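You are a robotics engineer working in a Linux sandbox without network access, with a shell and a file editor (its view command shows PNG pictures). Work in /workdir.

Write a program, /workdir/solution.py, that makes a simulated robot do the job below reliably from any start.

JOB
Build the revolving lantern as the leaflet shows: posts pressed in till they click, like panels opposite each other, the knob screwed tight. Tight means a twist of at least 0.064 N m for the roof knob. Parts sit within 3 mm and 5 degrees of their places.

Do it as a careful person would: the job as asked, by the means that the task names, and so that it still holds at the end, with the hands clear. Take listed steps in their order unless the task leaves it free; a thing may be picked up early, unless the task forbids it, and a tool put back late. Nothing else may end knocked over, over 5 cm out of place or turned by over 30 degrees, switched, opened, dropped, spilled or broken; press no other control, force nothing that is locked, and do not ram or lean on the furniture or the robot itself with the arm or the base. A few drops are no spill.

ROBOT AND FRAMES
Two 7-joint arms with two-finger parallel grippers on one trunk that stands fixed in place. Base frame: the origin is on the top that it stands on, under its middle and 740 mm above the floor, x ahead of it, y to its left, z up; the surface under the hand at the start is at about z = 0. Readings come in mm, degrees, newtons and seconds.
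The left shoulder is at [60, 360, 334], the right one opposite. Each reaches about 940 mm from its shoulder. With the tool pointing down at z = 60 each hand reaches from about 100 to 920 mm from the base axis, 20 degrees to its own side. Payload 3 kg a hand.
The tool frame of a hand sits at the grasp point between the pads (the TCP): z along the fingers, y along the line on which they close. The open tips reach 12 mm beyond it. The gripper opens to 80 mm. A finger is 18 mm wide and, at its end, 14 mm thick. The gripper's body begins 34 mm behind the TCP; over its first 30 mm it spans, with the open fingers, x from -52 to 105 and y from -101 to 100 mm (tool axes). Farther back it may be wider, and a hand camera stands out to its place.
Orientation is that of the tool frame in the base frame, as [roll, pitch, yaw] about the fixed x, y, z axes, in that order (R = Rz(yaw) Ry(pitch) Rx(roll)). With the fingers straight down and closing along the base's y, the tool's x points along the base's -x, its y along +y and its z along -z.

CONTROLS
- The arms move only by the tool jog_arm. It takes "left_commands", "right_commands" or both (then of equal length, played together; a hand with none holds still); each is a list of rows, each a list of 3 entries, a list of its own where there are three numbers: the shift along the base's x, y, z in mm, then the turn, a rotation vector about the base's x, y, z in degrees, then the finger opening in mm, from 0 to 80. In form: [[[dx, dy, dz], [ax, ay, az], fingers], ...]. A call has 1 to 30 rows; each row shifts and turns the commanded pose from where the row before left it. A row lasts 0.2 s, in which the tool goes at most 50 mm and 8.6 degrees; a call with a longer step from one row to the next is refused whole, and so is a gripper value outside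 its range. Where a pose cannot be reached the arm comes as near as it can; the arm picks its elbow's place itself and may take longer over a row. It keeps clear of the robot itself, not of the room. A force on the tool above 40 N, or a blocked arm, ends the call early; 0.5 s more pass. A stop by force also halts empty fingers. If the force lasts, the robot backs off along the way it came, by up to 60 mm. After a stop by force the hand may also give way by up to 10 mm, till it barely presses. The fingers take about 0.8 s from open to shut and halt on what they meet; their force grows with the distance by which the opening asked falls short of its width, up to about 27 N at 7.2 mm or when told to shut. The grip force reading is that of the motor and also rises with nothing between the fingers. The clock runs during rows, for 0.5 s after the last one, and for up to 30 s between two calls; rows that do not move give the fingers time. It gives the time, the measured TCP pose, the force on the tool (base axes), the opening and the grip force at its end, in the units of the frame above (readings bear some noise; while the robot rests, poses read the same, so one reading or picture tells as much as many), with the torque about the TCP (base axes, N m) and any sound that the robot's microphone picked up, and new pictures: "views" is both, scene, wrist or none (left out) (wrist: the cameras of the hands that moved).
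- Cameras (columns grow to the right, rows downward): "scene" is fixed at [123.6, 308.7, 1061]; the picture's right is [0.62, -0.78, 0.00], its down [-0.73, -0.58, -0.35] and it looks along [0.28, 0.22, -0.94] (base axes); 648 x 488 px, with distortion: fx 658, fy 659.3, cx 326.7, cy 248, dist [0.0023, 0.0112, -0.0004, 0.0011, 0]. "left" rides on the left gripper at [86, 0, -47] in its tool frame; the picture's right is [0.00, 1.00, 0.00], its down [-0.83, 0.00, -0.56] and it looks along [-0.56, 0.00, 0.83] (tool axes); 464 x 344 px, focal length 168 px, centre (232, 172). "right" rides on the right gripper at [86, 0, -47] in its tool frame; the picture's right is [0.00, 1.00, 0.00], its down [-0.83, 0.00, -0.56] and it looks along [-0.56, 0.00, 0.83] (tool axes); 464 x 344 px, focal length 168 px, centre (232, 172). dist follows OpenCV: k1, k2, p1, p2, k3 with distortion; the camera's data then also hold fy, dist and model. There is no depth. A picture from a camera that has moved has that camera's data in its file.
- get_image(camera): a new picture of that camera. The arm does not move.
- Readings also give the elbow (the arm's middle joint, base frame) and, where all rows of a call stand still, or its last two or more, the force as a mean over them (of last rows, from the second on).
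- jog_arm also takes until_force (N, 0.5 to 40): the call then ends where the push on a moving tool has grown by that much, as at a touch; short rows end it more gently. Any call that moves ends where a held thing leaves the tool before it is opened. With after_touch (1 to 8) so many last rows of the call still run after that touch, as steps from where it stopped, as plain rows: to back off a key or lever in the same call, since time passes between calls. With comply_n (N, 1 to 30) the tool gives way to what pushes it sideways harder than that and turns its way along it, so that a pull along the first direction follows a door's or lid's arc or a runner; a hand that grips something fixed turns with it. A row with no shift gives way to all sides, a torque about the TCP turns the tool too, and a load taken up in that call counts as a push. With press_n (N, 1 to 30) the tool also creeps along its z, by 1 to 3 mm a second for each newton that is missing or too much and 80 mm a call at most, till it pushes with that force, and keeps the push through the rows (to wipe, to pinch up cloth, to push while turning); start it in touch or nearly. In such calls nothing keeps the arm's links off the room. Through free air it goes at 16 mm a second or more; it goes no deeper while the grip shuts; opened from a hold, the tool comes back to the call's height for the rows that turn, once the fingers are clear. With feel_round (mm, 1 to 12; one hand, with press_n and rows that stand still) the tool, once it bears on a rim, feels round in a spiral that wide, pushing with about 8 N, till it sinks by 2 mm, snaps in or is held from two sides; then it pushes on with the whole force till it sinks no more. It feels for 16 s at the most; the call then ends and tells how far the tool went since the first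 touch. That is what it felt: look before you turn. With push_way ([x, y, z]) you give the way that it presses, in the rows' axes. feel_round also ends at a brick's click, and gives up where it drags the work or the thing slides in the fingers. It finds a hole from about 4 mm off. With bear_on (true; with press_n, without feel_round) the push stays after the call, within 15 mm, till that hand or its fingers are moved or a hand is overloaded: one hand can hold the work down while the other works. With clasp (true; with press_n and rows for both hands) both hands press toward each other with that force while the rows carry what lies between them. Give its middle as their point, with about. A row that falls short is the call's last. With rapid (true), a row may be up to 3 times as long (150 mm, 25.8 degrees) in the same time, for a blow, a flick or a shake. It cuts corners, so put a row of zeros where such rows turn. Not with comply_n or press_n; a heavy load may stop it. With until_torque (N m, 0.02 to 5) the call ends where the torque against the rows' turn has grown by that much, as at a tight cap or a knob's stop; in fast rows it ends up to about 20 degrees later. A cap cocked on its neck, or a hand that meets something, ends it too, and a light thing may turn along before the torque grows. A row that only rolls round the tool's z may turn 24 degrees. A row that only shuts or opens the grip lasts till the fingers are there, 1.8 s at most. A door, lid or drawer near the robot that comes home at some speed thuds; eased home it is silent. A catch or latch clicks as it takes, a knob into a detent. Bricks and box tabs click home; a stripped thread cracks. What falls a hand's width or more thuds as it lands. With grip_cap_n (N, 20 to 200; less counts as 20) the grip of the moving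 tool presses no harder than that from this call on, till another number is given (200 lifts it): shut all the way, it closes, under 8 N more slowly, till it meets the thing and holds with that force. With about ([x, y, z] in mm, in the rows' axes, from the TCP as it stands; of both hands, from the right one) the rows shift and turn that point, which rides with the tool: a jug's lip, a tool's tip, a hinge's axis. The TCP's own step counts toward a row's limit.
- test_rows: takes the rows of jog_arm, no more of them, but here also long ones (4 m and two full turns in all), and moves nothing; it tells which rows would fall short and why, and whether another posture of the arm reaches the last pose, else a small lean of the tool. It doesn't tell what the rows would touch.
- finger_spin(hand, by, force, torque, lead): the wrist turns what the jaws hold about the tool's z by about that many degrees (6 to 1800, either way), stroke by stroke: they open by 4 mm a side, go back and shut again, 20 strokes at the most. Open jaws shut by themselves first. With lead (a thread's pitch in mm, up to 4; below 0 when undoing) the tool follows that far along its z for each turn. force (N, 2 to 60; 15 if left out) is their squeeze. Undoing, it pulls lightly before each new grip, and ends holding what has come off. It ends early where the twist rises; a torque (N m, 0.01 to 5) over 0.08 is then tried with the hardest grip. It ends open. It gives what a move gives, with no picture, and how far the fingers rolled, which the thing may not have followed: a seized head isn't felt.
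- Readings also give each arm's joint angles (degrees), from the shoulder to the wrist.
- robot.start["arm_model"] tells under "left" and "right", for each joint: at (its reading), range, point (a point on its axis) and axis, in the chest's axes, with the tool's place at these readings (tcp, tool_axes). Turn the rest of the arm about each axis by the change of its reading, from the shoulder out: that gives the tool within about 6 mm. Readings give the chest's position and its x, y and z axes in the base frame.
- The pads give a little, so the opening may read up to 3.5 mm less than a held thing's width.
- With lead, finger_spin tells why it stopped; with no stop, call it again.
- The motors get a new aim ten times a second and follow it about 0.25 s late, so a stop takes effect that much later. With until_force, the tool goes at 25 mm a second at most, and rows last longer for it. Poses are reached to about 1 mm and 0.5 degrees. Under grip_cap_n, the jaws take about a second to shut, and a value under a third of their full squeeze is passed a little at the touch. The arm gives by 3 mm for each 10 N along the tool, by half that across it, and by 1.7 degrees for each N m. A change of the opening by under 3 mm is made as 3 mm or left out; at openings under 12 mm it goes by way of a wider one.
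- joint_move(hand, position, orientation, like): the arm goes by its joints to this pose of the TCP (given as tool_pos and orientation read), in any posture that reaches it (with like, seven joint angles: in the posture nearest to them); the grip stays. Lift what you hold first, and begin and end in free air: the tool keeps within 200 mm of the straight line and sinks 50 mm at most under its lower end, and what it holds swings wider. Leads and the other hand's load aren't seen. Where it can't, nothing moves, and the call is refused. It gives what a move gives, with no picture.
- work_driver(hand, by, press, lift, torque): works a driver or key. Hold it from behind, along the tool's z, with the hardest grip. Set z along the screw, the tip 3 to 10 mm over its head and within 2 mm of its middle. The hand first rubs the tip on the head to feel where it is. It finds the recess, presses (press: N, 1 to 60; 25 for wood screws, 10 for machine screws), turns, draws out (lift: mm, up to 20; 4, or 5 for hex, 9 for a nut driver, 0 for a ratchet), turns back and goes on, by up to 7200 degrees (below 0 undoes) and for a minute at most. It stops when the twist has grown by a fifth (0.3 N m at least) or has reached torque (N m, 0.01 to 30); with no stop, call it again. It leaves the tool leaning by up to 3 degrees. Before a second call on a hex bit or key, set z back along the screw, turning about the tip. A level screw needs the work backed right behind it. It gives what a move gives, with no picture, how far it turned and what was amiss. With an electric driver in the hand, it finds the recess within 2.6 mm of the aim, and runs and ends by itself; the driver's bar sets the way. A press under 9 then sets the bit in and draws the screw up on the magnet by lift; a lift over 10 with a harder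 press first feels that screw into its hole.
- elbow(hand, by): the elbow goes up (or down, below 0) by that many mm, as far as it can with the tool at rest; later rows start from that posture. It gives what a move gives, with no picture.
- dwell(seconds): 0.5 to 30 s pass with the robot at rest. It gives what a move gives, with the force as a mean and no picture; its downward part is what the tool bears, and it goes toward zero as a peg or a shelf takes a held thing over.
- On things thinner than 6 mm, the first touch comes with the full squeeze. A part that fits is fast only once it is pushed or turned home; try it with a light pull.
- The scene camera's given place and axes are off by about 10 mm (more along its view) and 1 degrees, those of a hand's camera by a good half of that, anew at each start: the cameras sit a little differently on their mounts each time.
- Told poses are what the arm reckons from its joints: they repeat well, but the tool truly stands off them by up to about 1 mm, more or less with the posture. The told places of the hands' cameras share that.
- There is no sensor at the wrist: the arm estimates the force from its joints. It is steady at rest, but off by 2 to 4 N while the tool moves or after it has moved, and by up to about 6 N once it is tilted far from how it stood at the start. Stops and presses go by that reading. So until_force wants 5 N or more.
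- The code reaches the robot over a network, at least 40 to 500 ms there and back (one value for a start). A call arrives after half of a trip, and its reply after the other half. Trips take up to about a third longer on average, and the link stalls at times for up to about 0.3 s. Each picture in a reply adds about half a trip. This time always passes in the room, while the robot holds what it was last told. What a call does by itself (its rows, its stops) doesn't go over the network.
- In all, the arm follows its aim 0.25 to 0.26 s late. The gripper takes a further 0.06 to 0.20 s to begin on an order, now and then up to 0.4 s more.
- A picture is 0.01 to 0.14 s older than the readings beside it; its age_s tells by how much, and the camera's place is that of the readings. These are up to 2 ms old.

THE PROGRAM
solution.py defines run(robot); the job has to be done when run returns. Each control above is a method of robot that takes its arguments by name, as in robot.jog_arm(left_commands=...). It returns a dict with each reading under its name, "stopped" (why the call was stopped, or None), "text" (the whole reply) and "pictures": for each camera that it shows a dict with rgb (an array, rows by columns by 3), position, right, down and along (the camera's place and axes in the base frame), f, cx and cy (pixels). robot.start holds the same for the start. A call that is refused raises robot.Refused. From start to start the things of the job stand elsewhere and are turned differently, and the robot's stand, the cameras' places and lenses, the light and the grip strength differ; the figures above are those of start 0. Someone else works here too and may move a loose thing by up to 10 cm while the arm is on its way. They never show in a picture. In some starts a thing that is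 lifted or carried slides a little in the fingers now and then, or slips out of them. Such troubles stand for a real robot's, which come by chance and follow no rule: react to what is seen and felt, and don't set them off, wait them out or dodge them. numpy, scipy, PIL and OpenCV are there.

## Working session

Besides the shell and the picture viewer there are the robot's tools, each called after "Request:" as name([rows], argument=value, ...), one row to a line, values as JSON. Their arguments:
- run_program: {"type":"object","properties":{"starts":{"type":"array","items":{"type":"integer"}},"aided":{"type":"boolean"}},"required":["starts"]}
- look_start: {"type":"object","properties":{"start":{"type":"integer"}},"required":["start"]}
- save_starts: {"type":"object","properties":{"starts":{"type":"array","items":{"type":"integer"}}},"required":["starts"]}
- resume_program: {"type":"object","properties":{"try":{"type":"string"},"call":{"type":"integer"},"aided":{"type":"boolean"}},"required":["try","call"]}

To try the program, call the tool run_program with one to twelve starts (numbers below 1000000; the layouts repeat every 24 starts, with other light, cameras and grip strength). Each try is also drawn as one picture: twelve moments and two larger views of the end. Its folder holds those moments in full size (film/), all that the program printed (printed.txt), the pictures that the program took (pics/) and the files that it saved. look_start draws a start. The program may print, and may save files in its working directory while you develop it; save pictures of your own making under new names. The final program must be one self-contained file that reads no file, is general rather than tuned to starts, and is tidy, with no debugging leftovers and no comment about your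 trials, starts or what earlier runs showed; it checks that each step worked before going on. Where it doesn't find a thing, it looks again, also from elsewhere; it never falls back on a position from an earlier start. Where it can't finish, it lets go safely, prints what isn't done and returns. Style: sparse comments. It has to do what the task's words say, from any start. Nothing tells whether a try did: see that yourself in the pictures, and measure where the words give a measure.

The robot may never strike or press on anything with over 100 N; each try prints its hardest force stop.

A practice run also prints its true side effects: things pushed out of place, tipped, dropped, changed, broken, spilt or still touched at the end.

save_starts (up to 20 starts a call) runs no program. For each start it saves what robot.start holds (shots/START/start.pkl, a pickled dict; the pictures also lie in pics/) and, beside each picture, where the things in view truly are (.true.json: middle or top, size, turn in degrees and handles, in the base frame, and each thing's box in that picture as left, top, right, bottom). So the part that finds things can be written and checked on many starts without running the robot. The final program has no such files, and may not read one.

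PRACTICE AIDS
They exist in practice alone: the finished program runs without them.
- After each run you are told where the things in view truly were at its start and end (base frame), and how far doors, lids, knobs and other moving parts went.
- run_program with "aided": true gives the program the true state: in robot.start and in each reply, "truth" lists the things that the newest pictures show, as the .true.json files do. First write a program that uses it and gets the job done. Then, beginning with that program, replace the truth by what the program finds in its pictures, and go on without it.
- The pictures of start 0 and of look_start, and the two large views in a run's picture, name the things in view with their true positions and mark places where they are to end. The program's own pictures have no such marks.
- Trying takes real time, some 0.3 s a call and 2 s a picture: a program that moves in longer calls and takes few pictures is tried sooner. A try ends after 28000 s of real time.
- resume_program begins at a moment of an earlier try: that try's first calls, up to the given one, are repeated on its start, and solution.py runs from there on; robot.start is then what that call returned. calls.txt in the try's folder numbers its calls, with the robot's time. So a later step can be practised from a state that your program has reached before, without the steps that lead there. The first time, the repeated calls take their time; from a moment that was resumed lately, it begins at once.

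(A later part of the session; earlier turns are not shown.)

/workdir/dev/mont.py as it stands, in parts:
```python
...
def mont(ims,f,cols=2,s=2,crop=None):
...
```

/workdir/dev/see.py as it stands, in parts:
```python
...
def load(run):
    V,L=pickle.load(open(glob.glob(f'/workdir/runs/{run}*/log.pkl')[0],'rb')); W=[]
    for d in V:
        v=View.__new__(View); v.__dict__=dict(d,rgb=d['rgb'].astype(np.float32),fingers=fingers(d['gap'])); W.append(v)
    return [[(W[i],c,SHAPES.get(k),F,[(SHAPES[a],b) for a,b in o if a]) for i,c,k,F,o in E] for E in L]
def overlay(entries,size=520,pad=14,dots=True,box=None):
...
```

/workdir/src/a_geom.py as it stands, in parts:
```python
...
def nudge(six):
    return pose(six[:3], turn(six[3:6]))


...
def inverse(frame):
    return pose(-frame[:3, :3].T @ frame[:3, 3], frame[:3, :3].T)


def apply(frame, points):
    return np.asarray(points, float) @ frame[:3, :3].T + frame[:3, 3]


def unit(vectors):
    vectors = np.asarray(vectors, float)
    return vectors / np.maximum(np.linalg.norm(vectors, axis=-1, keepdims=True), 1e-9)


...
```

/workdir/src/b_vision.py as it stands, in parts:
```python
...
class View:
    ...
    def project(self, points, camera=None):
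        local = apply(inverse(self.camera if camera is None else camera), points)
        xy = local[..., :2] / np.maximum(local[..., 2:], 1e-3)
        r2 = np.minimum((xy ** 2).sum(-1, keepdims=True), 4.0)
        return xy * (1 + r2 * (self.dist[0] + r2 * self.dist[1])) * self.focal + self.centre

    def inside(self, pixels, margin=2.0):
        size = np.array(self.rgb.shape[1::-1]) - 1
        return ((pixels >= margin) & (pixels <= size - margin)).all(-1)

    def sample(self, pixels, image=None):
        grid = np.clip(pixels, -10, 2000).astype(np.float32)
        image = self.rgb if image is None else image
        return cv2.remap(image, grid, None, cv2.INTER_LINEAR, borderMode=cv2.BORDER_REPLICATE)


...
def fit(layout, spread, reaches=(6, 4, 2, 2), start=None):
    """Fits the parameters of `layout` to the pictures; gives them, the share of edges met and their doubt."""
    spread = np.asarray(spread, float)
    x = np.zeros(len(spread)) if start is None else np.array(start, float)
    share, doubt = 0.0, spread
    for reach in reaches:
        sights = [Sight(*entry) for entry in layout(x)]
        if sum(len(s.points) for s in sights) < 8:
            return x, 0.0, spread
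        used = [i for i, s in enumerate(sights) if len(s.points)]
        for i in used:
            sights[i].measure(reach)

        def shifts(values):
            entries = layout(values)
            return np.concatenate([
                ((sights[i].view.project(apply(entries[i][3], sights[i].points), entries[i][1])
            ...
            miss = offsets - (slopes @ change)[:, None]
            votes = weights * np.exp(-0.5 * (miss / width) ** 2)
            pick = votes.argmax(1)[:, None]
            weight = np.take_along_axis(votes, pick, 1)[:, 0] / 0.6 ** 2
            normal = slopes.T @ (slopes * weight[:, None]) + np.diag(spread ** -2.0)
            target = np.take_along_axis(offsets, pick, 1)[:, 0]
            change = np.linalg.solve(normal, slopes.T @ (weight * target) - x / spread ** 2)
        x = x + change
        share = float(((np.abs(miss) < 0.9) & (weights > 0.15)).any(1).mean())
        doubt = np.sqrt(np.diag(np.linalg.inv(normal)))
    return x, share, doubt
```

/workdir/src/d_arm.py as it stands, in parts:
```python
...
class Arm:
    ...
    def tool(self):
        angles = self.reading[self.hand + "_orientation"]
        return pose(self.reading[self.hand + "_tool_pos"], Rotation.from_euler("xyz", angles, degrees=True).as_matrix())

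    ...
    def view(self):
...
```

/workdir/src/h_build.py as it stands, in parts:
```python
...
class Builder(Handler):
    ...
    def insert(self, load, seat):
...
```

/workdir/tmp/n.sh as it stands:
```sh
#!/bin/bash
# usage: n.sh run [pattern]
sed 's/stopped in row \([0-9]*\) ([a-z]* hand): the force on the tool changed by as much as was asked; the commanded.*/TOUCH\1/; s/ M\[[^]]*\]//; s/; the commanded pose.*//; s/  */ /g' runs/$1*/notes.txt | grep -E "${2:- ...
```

View /workdir/tmp/a.png

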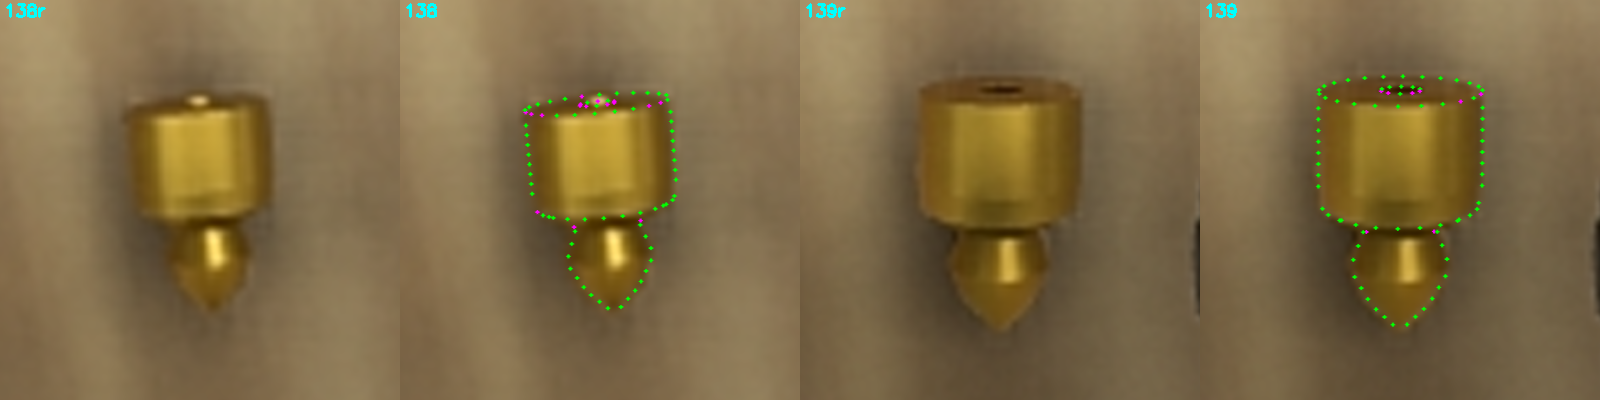

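```bash
cd /workdir; python3 - <<'E'
p='src/b_vision.py'; s=open(p).read()
s=s.replace('''    """Fits the parameters of `layout` to the pictures; gives them, the share of edges met and their doubt."""''',
'''    """Fits the parameters of `layout` to the pictures; gives them and the shares met of all edges and of the level ones."""''')
s=s.replace('''    share, doubt = 0.0, spread
''','')
s=s.replace("return x, 0.0, spread","return x, 0.0, 0.0")
s=s.replace('''        share = float(((np.abs(miss) < 0.9) & (weights > 0.15)).any(1).mean())
        doubt = np.sqrt(np.diag(np.linalg.inv(normal)))
    return x, share, doubt''','''    met = ((np.abs(miss) < 0.9) & (weights > 0.15)).any(1)
    level = np.concatenate([np.abs(sights[i].normal[:, 1]) > 0.6 for i in used])
    return x, float(met.mean()), float(met[level].sum() / max(level.sum(), 4))''')
open(p,'w').write(s)
E
cat > tmp/h1.py <<'E'
import sys; sys.path.insert(0,'/workdir/dev')
from see import *
import re,collections
def loads(run):
    L=load(run); out=[]; cur=None
    for line in open(glob.glob(f'/workdir/runs/{run}*/notes.txt')[0]):
        if line.startswith('shut'): cur=[]; out.append(cur)
        m=re.match(r'#(\d+) held (\w+)',line)
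        if m and cur is not None: cur.append((m[2],int(m[1]),L[int(m[1])][0]))
        if line.startswith(('MISS','in ')): cur=None
    return [c for c in out if c]
if __name__=='__main__':
  R=collections.defaultdict(list)
  for run in sys.argv[1:]:
    for c in loads(run):
        k=c[0][0]; v,cam,sh,F,o=c[0][2]; origin=inverse(v.tool)@F
        if k=='panel': continue
        for _,i,(v,cam,sh,F,o) in c:
            spin=2.0 if k=='roof' else .4; swing=.3 if k in('post','spindle') else .8
            def att(org,sp): return fit(lambda x:[(v,cam,sh,v.tool@nudge(x)@org,o)],sp,(4,3,2,2))
            down=-v.tool[2,:3]*(1,0,1); r=[]
            for s,p in ((0,0),(-4,0),(-9,0),(0,3.6)):
                x,a,b=att(nudge([*(s*down),0,p,0])@origin,(.7,.3,.7,swing,1,spin)); e=nudge(x)@nudge([*(s*down),0,p,0]); r+=[a,b,np.linalg.norm(apply(e@origin,(0,0,0))-origin[:3,3])]
            R[k].append(r)
  for k,r in R.items():
    r=np.array(r); print(k,len(r))
    for j,n in enumerate(('true','slide4','slide9','pitch')):
        print('  %-7s share %s cross %s err %s'%(n,*[np.percentile(r[:,3*j+c],[0,10,50,90,100]).round(2) for c in range(3)]))
E
python3 tmp/h1.py 012_start6 012_start23 013_start6 013_start23 014_start12 014_start20 014_start30 015_start14 017_start3 017_start14 017_start8 017_start22
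```

```text
lamp 28
  true    share [0.64 0.71 0.82 0.87 0.88] cross [0.65 0.72 0.84 0.98 1.  ] err [0.04 0.12 0.28 0.57 0.6 ]
  slide4  share [0.25 0.69 0.79 0.85 0.89] cross [0.19 0.72 0.88 0.99 1.  ] err [0.69 0.94 1.34 2.21 5.2 ]
  slide9  share [0.1  0.11 0.31 0.52 0.56] cross [0.   0.03 0.11 0.6  0.64] err [ 6.66  7.27  8.63  9.63 10.09]
  pitch   share [0.66 0.72 0.82 0.88 0.91] cross [0.67 0.72 0.89 0.98 1.  ] err [0.18 0.23 0.52 0.8  1.  ]
spindle 24
  true    share [0.64 0.72 0.86 0.93 0.94] cross [0.45 0.5  0.84 0.93 1.  ] err [0.04 0.17 0.41 0.93 1.91]
  slide4  share [0.59 0.64 0.8  0.9  0.91] cross [0.27 0.41 0.74 0.91 1.  ] err [2.66 2.75 3.89 4.88 5.55]
  slide9  share [0.43 0.46 0.61 0.76 0.81] cross [0.09 0.27 0.5  0.75 0.83] err [ 8.12  8.39  8.96  9.77 10.05]
  pitch   share [0.62 0.68 0.84 0.93 0.95] cross [0.5  0.61 0.78 0.98 1.  ] err [0.26 0.46 1.01 4.73 6.95]
drum 24
  true    share [0.73 0.75 0.82 0.86 0.88] cross [0.68 0.83 0.88 0.93 0.95] err [0.02 0.04 0.22 0.67 1.82]
  slide4  share [0.43 0.44 0.5  0.56 0.57] cross [0.34 0.37 0.43 0.48 0.51] err [2.87 3.11 3.77 4.21 4.64]
  slide9  share [0.26 0.29 0.38 0.45 0.5 ] cross [0.13 0.14 0.22 0.35 0.41] err [7.32 7.96 8.6  9.31 9.51]
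  pitch   share [0.73 0.74 0.82 0.85 0.88] cross [0.8  0.83 0.88 0.93 0.95] err [0.07 0.07 0.15 0.48 0.58]
post 84
  true    share [0.74 0.81 0.88 0.91 0.95] cross [0.67 0.73 0.83 0.9  0.95] err [0.02 0.06 0.24 0.63 0.85]
  slide4  share [0.5  0.53 0.6  0.65 0.77] cross [0.23 0.29 0.4  0.54 0.71] err [1.85 2.52 4.14 4.95 5.47]
  slide9  share [0.39 0.46 0.52 0.6  0.64] cross [0.1  0.18 0.28 0.41 0.57] err [ 7.55  8.35  9.11  9.79 11.94]
  pitch   share [0.64 0.73 0.83 0.9  0.94] cross [0.32 0.54 0.72 0.88 0.95] err [ 0.11  0.21  3.44  7.73 10.79]
frame 35
  true    share [0.81 0.84 0.88 0.91 0.95] cross [0.79 0.84 0.88 0.92 0.97] err [0.   0.   0.07 0.14 0.17]
  slide4  share [0.23 0.24 0.31 0.42 0.54] cross [0.17 0.18 0.22 0.44 0.69] err [1.6  1.86 3.23 4.36 5.17]
  slide9  share [0.11 0.18 0.2  0.28 0.45] cross [0.11 0.13 0.2  0.29 0.52] err [6.98 8.05 8.49 9.25 9.47]
  pitch   share [0.82 0.83 0.88 0.91 0.95] cross [0.79 0.82 0.88 0.92 0.98] err [0.   0.01 0.08 0.15 0.17]
roof 25
  true    share [0.72 0.74 0.81 0.85 0.86] cross [0.66 0.68 0.75 0.81 0.84] err [0.   0.01 0.05 0.2  0.91]
  slide4  share [0.36 0.4  0.43 0.54 0.58] cross [0.43 0.45 0.52 0.58 0.63] err [2.21 3.12 4.24 5.3  5.44]
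  slide9  share [0.29 0.33 0.37 0.42 0.5 ] cross [0.33 0.39 0.49 0.58 0.71] err [ 8.57  8.92  9.53 10.54 10.84]
  pitch   share [0.6  0.65 0.77 0.84 0.86] cross [0.55 0.56 0.71 0.78 0.83] err [0.02 0.05 0.16 0.82 0.97]
```

```bash
cd /workdir; cat > tmp/h2.py <<'E'
from h1 import *
def panel_ends(view, held):
    side = np.sign(held[0, 0])
    corners = np.array([(49 * side, 0, 0), (49 * side, 0, 108), (-49 * side, 0, 108)])
    foot, knee, tail = view.project(apply(view.tool @ held, corners))
    steps, found = np.arange(-32, 24, 0.5), []
    for end in (foot, tail):
        way = unit(end - knee)
        line = end + steps[:, None] * way + np.array([-4.5, -0.7, 0, 0.7, 4.5])[:, None, None] * way[::-1] * (1, -1)
        colours = np.log(view.sample(line) + 12)
        change = colours - np.median(colours[2, :12], axis=0)
        unlike = np.linalg.norm(change - 0.6 * change.mean(2, keepdims=True), axis=2)
        middle, beside = unlike[1:4].min(0), unlike[[0, 4]].mean(0)
        strip = np.clip((0.62 * beside - middle) / (0.2 * beside + 0.02), -1, 1)
        found.append(np.cumsum(strip * view.inside(line[2])) * 0.5)
    return steps,found
ims=[]
for run in sys.argv[1:]:
    for c in loads(run):
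        if c[0][0]!='panel': continue
        v,cam,sh,F,o=c[0][2]; origin=inverse(v.tool)@F; out=[]
        for _,i,(v,cam,sh,F,o) in c:
            st,f=panel_ends(v,origin); out.append('%d: %5.1f(%2.0f) %5.1f(%2.0f)'%(i,st[f[0].argmax()],f[0].max(),st[f[1].argmax()],f[1].max()))
        print(run,' | '.join(out))
E
cd tmp; python3 h2.py 012_start6 012_start23 013_start6 013_start23 014_start12 014_start20 014_start30 017_start3 017_start14 017_start8 010_start17
```

```text
012_start6 75:   0.0(32)  -1.0(31) | 77:   1.0(33)  -2.0(30) | 79:   0.0(30)  -1.5(31)
012_start6 85:  -0.5(31)   0.0(32) | 87:   1.5(32)   0.0(32) | 89:   1.0(32)  -0.5(32)
012_start6 95:   0.0(32)   1.5(34) | 97:   0.0(31)   2.0(34) | 99:   0.0(31)   0.5(33)
012_start6 105:  -1.0(31)  -2.0(30) | 107:  -1.0(31)   3.5(35) | 109:  -0.5(31)   9.5(32)
012_start23 75:  -0.5(32)  23.5(45) | 77:   0.0(32)  23.5(50) | 79:  -0.5(32)  20.5(48)
012_start23 85:  -1.5(30) -24.5( 7) | 87:  -1.5(30) -21.5( 8) | 89:  -0.5(31) -24.5( 6)
012_start23 95:   0.5(33)   1.0(33) | 97:   0.0(32)  -0.5(32) | 99:   0.0(32)  -0.5(31)
012_start23 105:   0.5(32)  -1.5(30) | 107:   0.0(32)  -2.0(30) | 109:   0.0(32)  -1.5(31)
014_start12 77:  -0.5(32)   1.0(30) | 79:   0.0(32)  -0.5(31) | 81:  -1.0(31)  -0.5(27)
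014_start12 87:  -0.5(32)  -0.5(32) | 89:   0.0(32)   0.0(32) | 91:   0.0(32)  -0.5(32)
014_start12 97:  -1.0(31)  -4.0(28) | 99:  -1.5(31)  -3.0(28) | 101:  -0.5(31)  -1.5(28)
014_start12 107:  -1.5(31)   0.0(31) | 109:  -1.5(31)   0.0(29) | 111:  -1.5(31)  -0.5(29)
014_start20 77:   0.5(32)  -0.5(32) | 79:   0.0(32)  -0.5(31) | 81:  -3.0(29)  -0.5(31)
014_start20 87:  -8.5(24)  -1.0(29) | 89:  -8.5(24)  -3.0(26) | 91:  -8.0(24)  -4.0(22)
014_start20 97:   0.0(32)   0.5(32) | 99:  -1.5(31)   0.0(32) | 101:   0.0(31)   0.0(32)
014_start20 107:   0.5(32) -19.5(13) | 109:  -0.5(31) -19.5(12) | 111:  -4.5(28) -20.5(12)
017_start3 94:   1.0(33)   0.5(33) | 96:   1.5(32)   0.0(32) | 98:  -2.5(28)   0.0(32)
017_start14 80:   0.5(31)   0.0(32) | 82:   1.5(32)   0.0(32) | 84:  -0.5(31)   0.0(32)
017_start14 90:  -0.5(32) -17.5(15) | 92:  -0.5(32)   8.0(34) | 94:  -1.0(31)  -1.0(31)
017_start14 100:   0.0(32)  -1.0(31) | 102:   0.5(31)  -0.5(32) | 104:  -1.0(31)  -0.5(32)
017_start14 110:  -0.5(31)  -0.5(32) | 112:  -1.5(31)   0.0(32) | 114:  -0.5(31)   0.0(32)
017_start8 78:  -0.5(32)  -0.5(31) | 80:   1.0(33)  -1.0(31) | 82:   0.5(33)  -1.0(31)
017_start8 88:  -0.5(32)  -0.5(32) | 90:   0.0(32)   1.5(33) | 92:   0.0(32)   4.5(34)
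017_start8 100:  -0.5(31)   0.0(32) | 102:  -0.5(31)   0.0(32) | 104:  -1.0(31)   0.0(32)
017_start8 114:   0.5(32)  -0.5(31) | 116:   0.5(31)  -0.5(31) | 118:   0.0(32)  -0.5(31)
010_start17 82:   0.5(31)  -1.0(31) | 84:   1.5(33)  -1.0(31) | 86:   0.0(30)  -1.0(31)
010_start17 93:  -0.5(32)  -1.0(31) | 95:   0.0(32)   0.0(32) | 97:  -2.0(30)   0.0(32)
010_start17 104:   0.0(32)  -0.5(31) | 106:   0.0(32)  -0.5(31) | 108:   0.0(32)  -1.0(31)
010_start17 115:   0.0(32)  -1.5(31) | 117:  -0.5(31)  -1.5(31) | 119:  -1.0(31)  -2.0(30)
```

```bash
cd /workdir; for r in runs/01[2-7]*; do awk -v r=$r '/^shut/{n++} /SLID/{s=$0; getline; if(!bad) print r, $3, s} /^MISS/{bad=1} /^shut/{bad=0} /^LOST/{print r,$1,$2,$4,$5,$6,$7} END{print r, "grips", n}' $r/notes.txt 2>/dev/null | sed 's/  */ /g; s/runs.//' ; done | grep -v " spindle SLID\| lamp SLID" | cut -c1-100; python3 dev/see.py 014_start20 87r,89r,91r,77r 4 480
```

```text
012_start20 grips 
012_start23 LOST roof t688 [412.9 49.5 235.3]
012_start23 grips 13
012_start6 LOST roof t689 [421.4 88.4 226.4]
012_start6 grips 13
013_start23 LOST roof t211 [455.8 100.3 189.8]
013_start23 grips 10
013_start6 LOST roof t289 [426.5 94.3 231.7]
013_start6 grips 10
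014_start12 LOST spindle t152 [250.7 564.2 130.9]
014_start12 panel SLID [ 3.25 -0.22 -3.21] [-0.56 -3.58 0.12]
014_start12 grips 14
014_start20 post SLID [-3.88 0.14 -0.9 ] [0.15 0.56 0.41]
014_start20 LOST post t304 [301.3 267.7 145.8]
014_start20 panel SLID [ 1.48 0.11 11.73] [0.14 1.4 0.19]
014_start20 grips 14
014_start3 grips 
014_start30 LOST spindle t165 [248.2 264.2 127.6]
014_start30 grips 2
015_start14 grips 3
015_start22 grips 
015_start3 LOST lamp t106 [164.1 441.3 25.1]
015_start3 grips 2
017_start14 LOST knob t649 [492.1 517.5 40.4]
017_start14 grips 15
017_start22 grips 1
017_start3 panel SLID [3.62 0.05 1.81] [ 0.39 5.54 -0.17]
017_start3 grips 8
017_start8 LOST post t258 [439.2 471.5 254.1]
017_start8 panel SLID [-1.08 0.07 -2.69] [-0.05 5.35 0.67]
017_start8 panel SLID [ 3.78 0.05 -0.58] [0.31 3.33 0.58]
017_start8 panel SLID [ 2.31 0.05 -0.74] [-0.07 1.68 -0.07]
017_start8 grips 12
```

View /workdir/tmp/a.png

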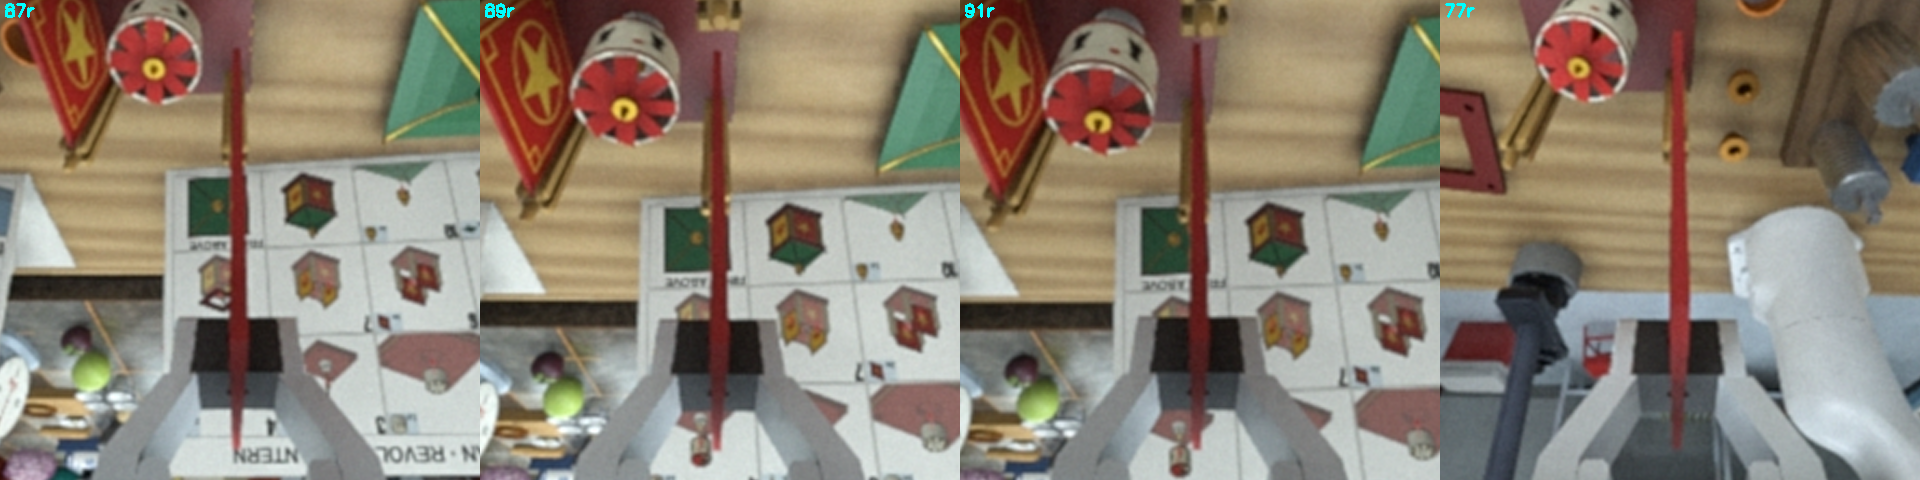

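```bash
cd /workdir; tmp/n.sh 014_start20 "." 150 | sed -n '/^#85/,/^#94/p'; python3 - <<'E'
import sys; sys.path.insert(0,'/workdir/dev')
from see import *
L=load('014_start20'); ims=[]
for i in (87,89,91):
    v,c,sh,F,o=L[i][0]; s=np.sign((inverse(v.tool)@F)[0,0]); p=v.project(apply(F,[(49*s,0,0),(49*s,0,108),(-49*s,0,108)]))
    for q in p[[0,2]] if i!=91 else p:
        ims.append((str(i),overlay(L[i],270,box=(q[0],q[1],22))))
mont(ims,'/workdir/tmp/a.png',7,1)
E
```

```text
#85 refit panel [-2.41 -3.14 0.06 3.15 1.26 -1.43] 0.80
#86 refit panel [ 0.08 -0.62 0.01 -0.89 0.72 1.17] 0.65
down [ 0.48 -0.58 0.32] r t421 [365.7 374.8 105.5] F[1.7 0.9 0.6] gap 20.0/0 
shut r t422 [365.6 374.8 105.5] F[1.8 0.7 0.6] gap 3.0/36 
#87 held panel [-0.03 0.17 -0.61 0.37 -0.11 0.06] 0.79
#88 lantern [ 0.64 -0.24 0.4 -0. 0.03 -0.07] 0.73
#89 held panel [ 0.25 -0.05 -0.59 0.39 0.37 0.01] 0.83
#90 lantern [-0.13 -0.05 -0.48 0.01 0.02 0.04] 0.78
#91 held panel [-0.09 0.08 -0.01 0.28 0. -0.02] 0.84
#92 lantern [ 1.64 1.76 -0.03 0. 0.01 -1.55] 0.76
off [ 2.68 1.56 114.15] [-0.17 0.02 1.67]
in 23.83 r t440 [372.4 -77. 124.4] F[-2.2 3. -0.3] gap 3.0/36 TOUCH8
press 23.63 r t442 [372.9 -77.2 124.2] F[-4.3 2.9 4.8] gap 3.0/36 
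eased 23.53 r t443 [372.7 -77.1 124.1] F[-3.6 3.2 2.5] gap 3.0/36 
 truth lantern base [374.0, -131.0, 11.0] 87.00 0 [0.0, 22.0]
 truth red lantern panel [372.0, -185.0, 76.0] -3.00 0 [22.0, 130.0]
 truth red lantern panel [377.0, -77.0, 76.0] 178.00 0 [22.0, 130.0]
#93 lantern [ 3.1 0.56 -0.08 -0.01 -0.01 -0.94] 0.77
#94 refit panel [-0.02 -0.63 0.06 -0.29 -0.12 0.31] 0.86
```

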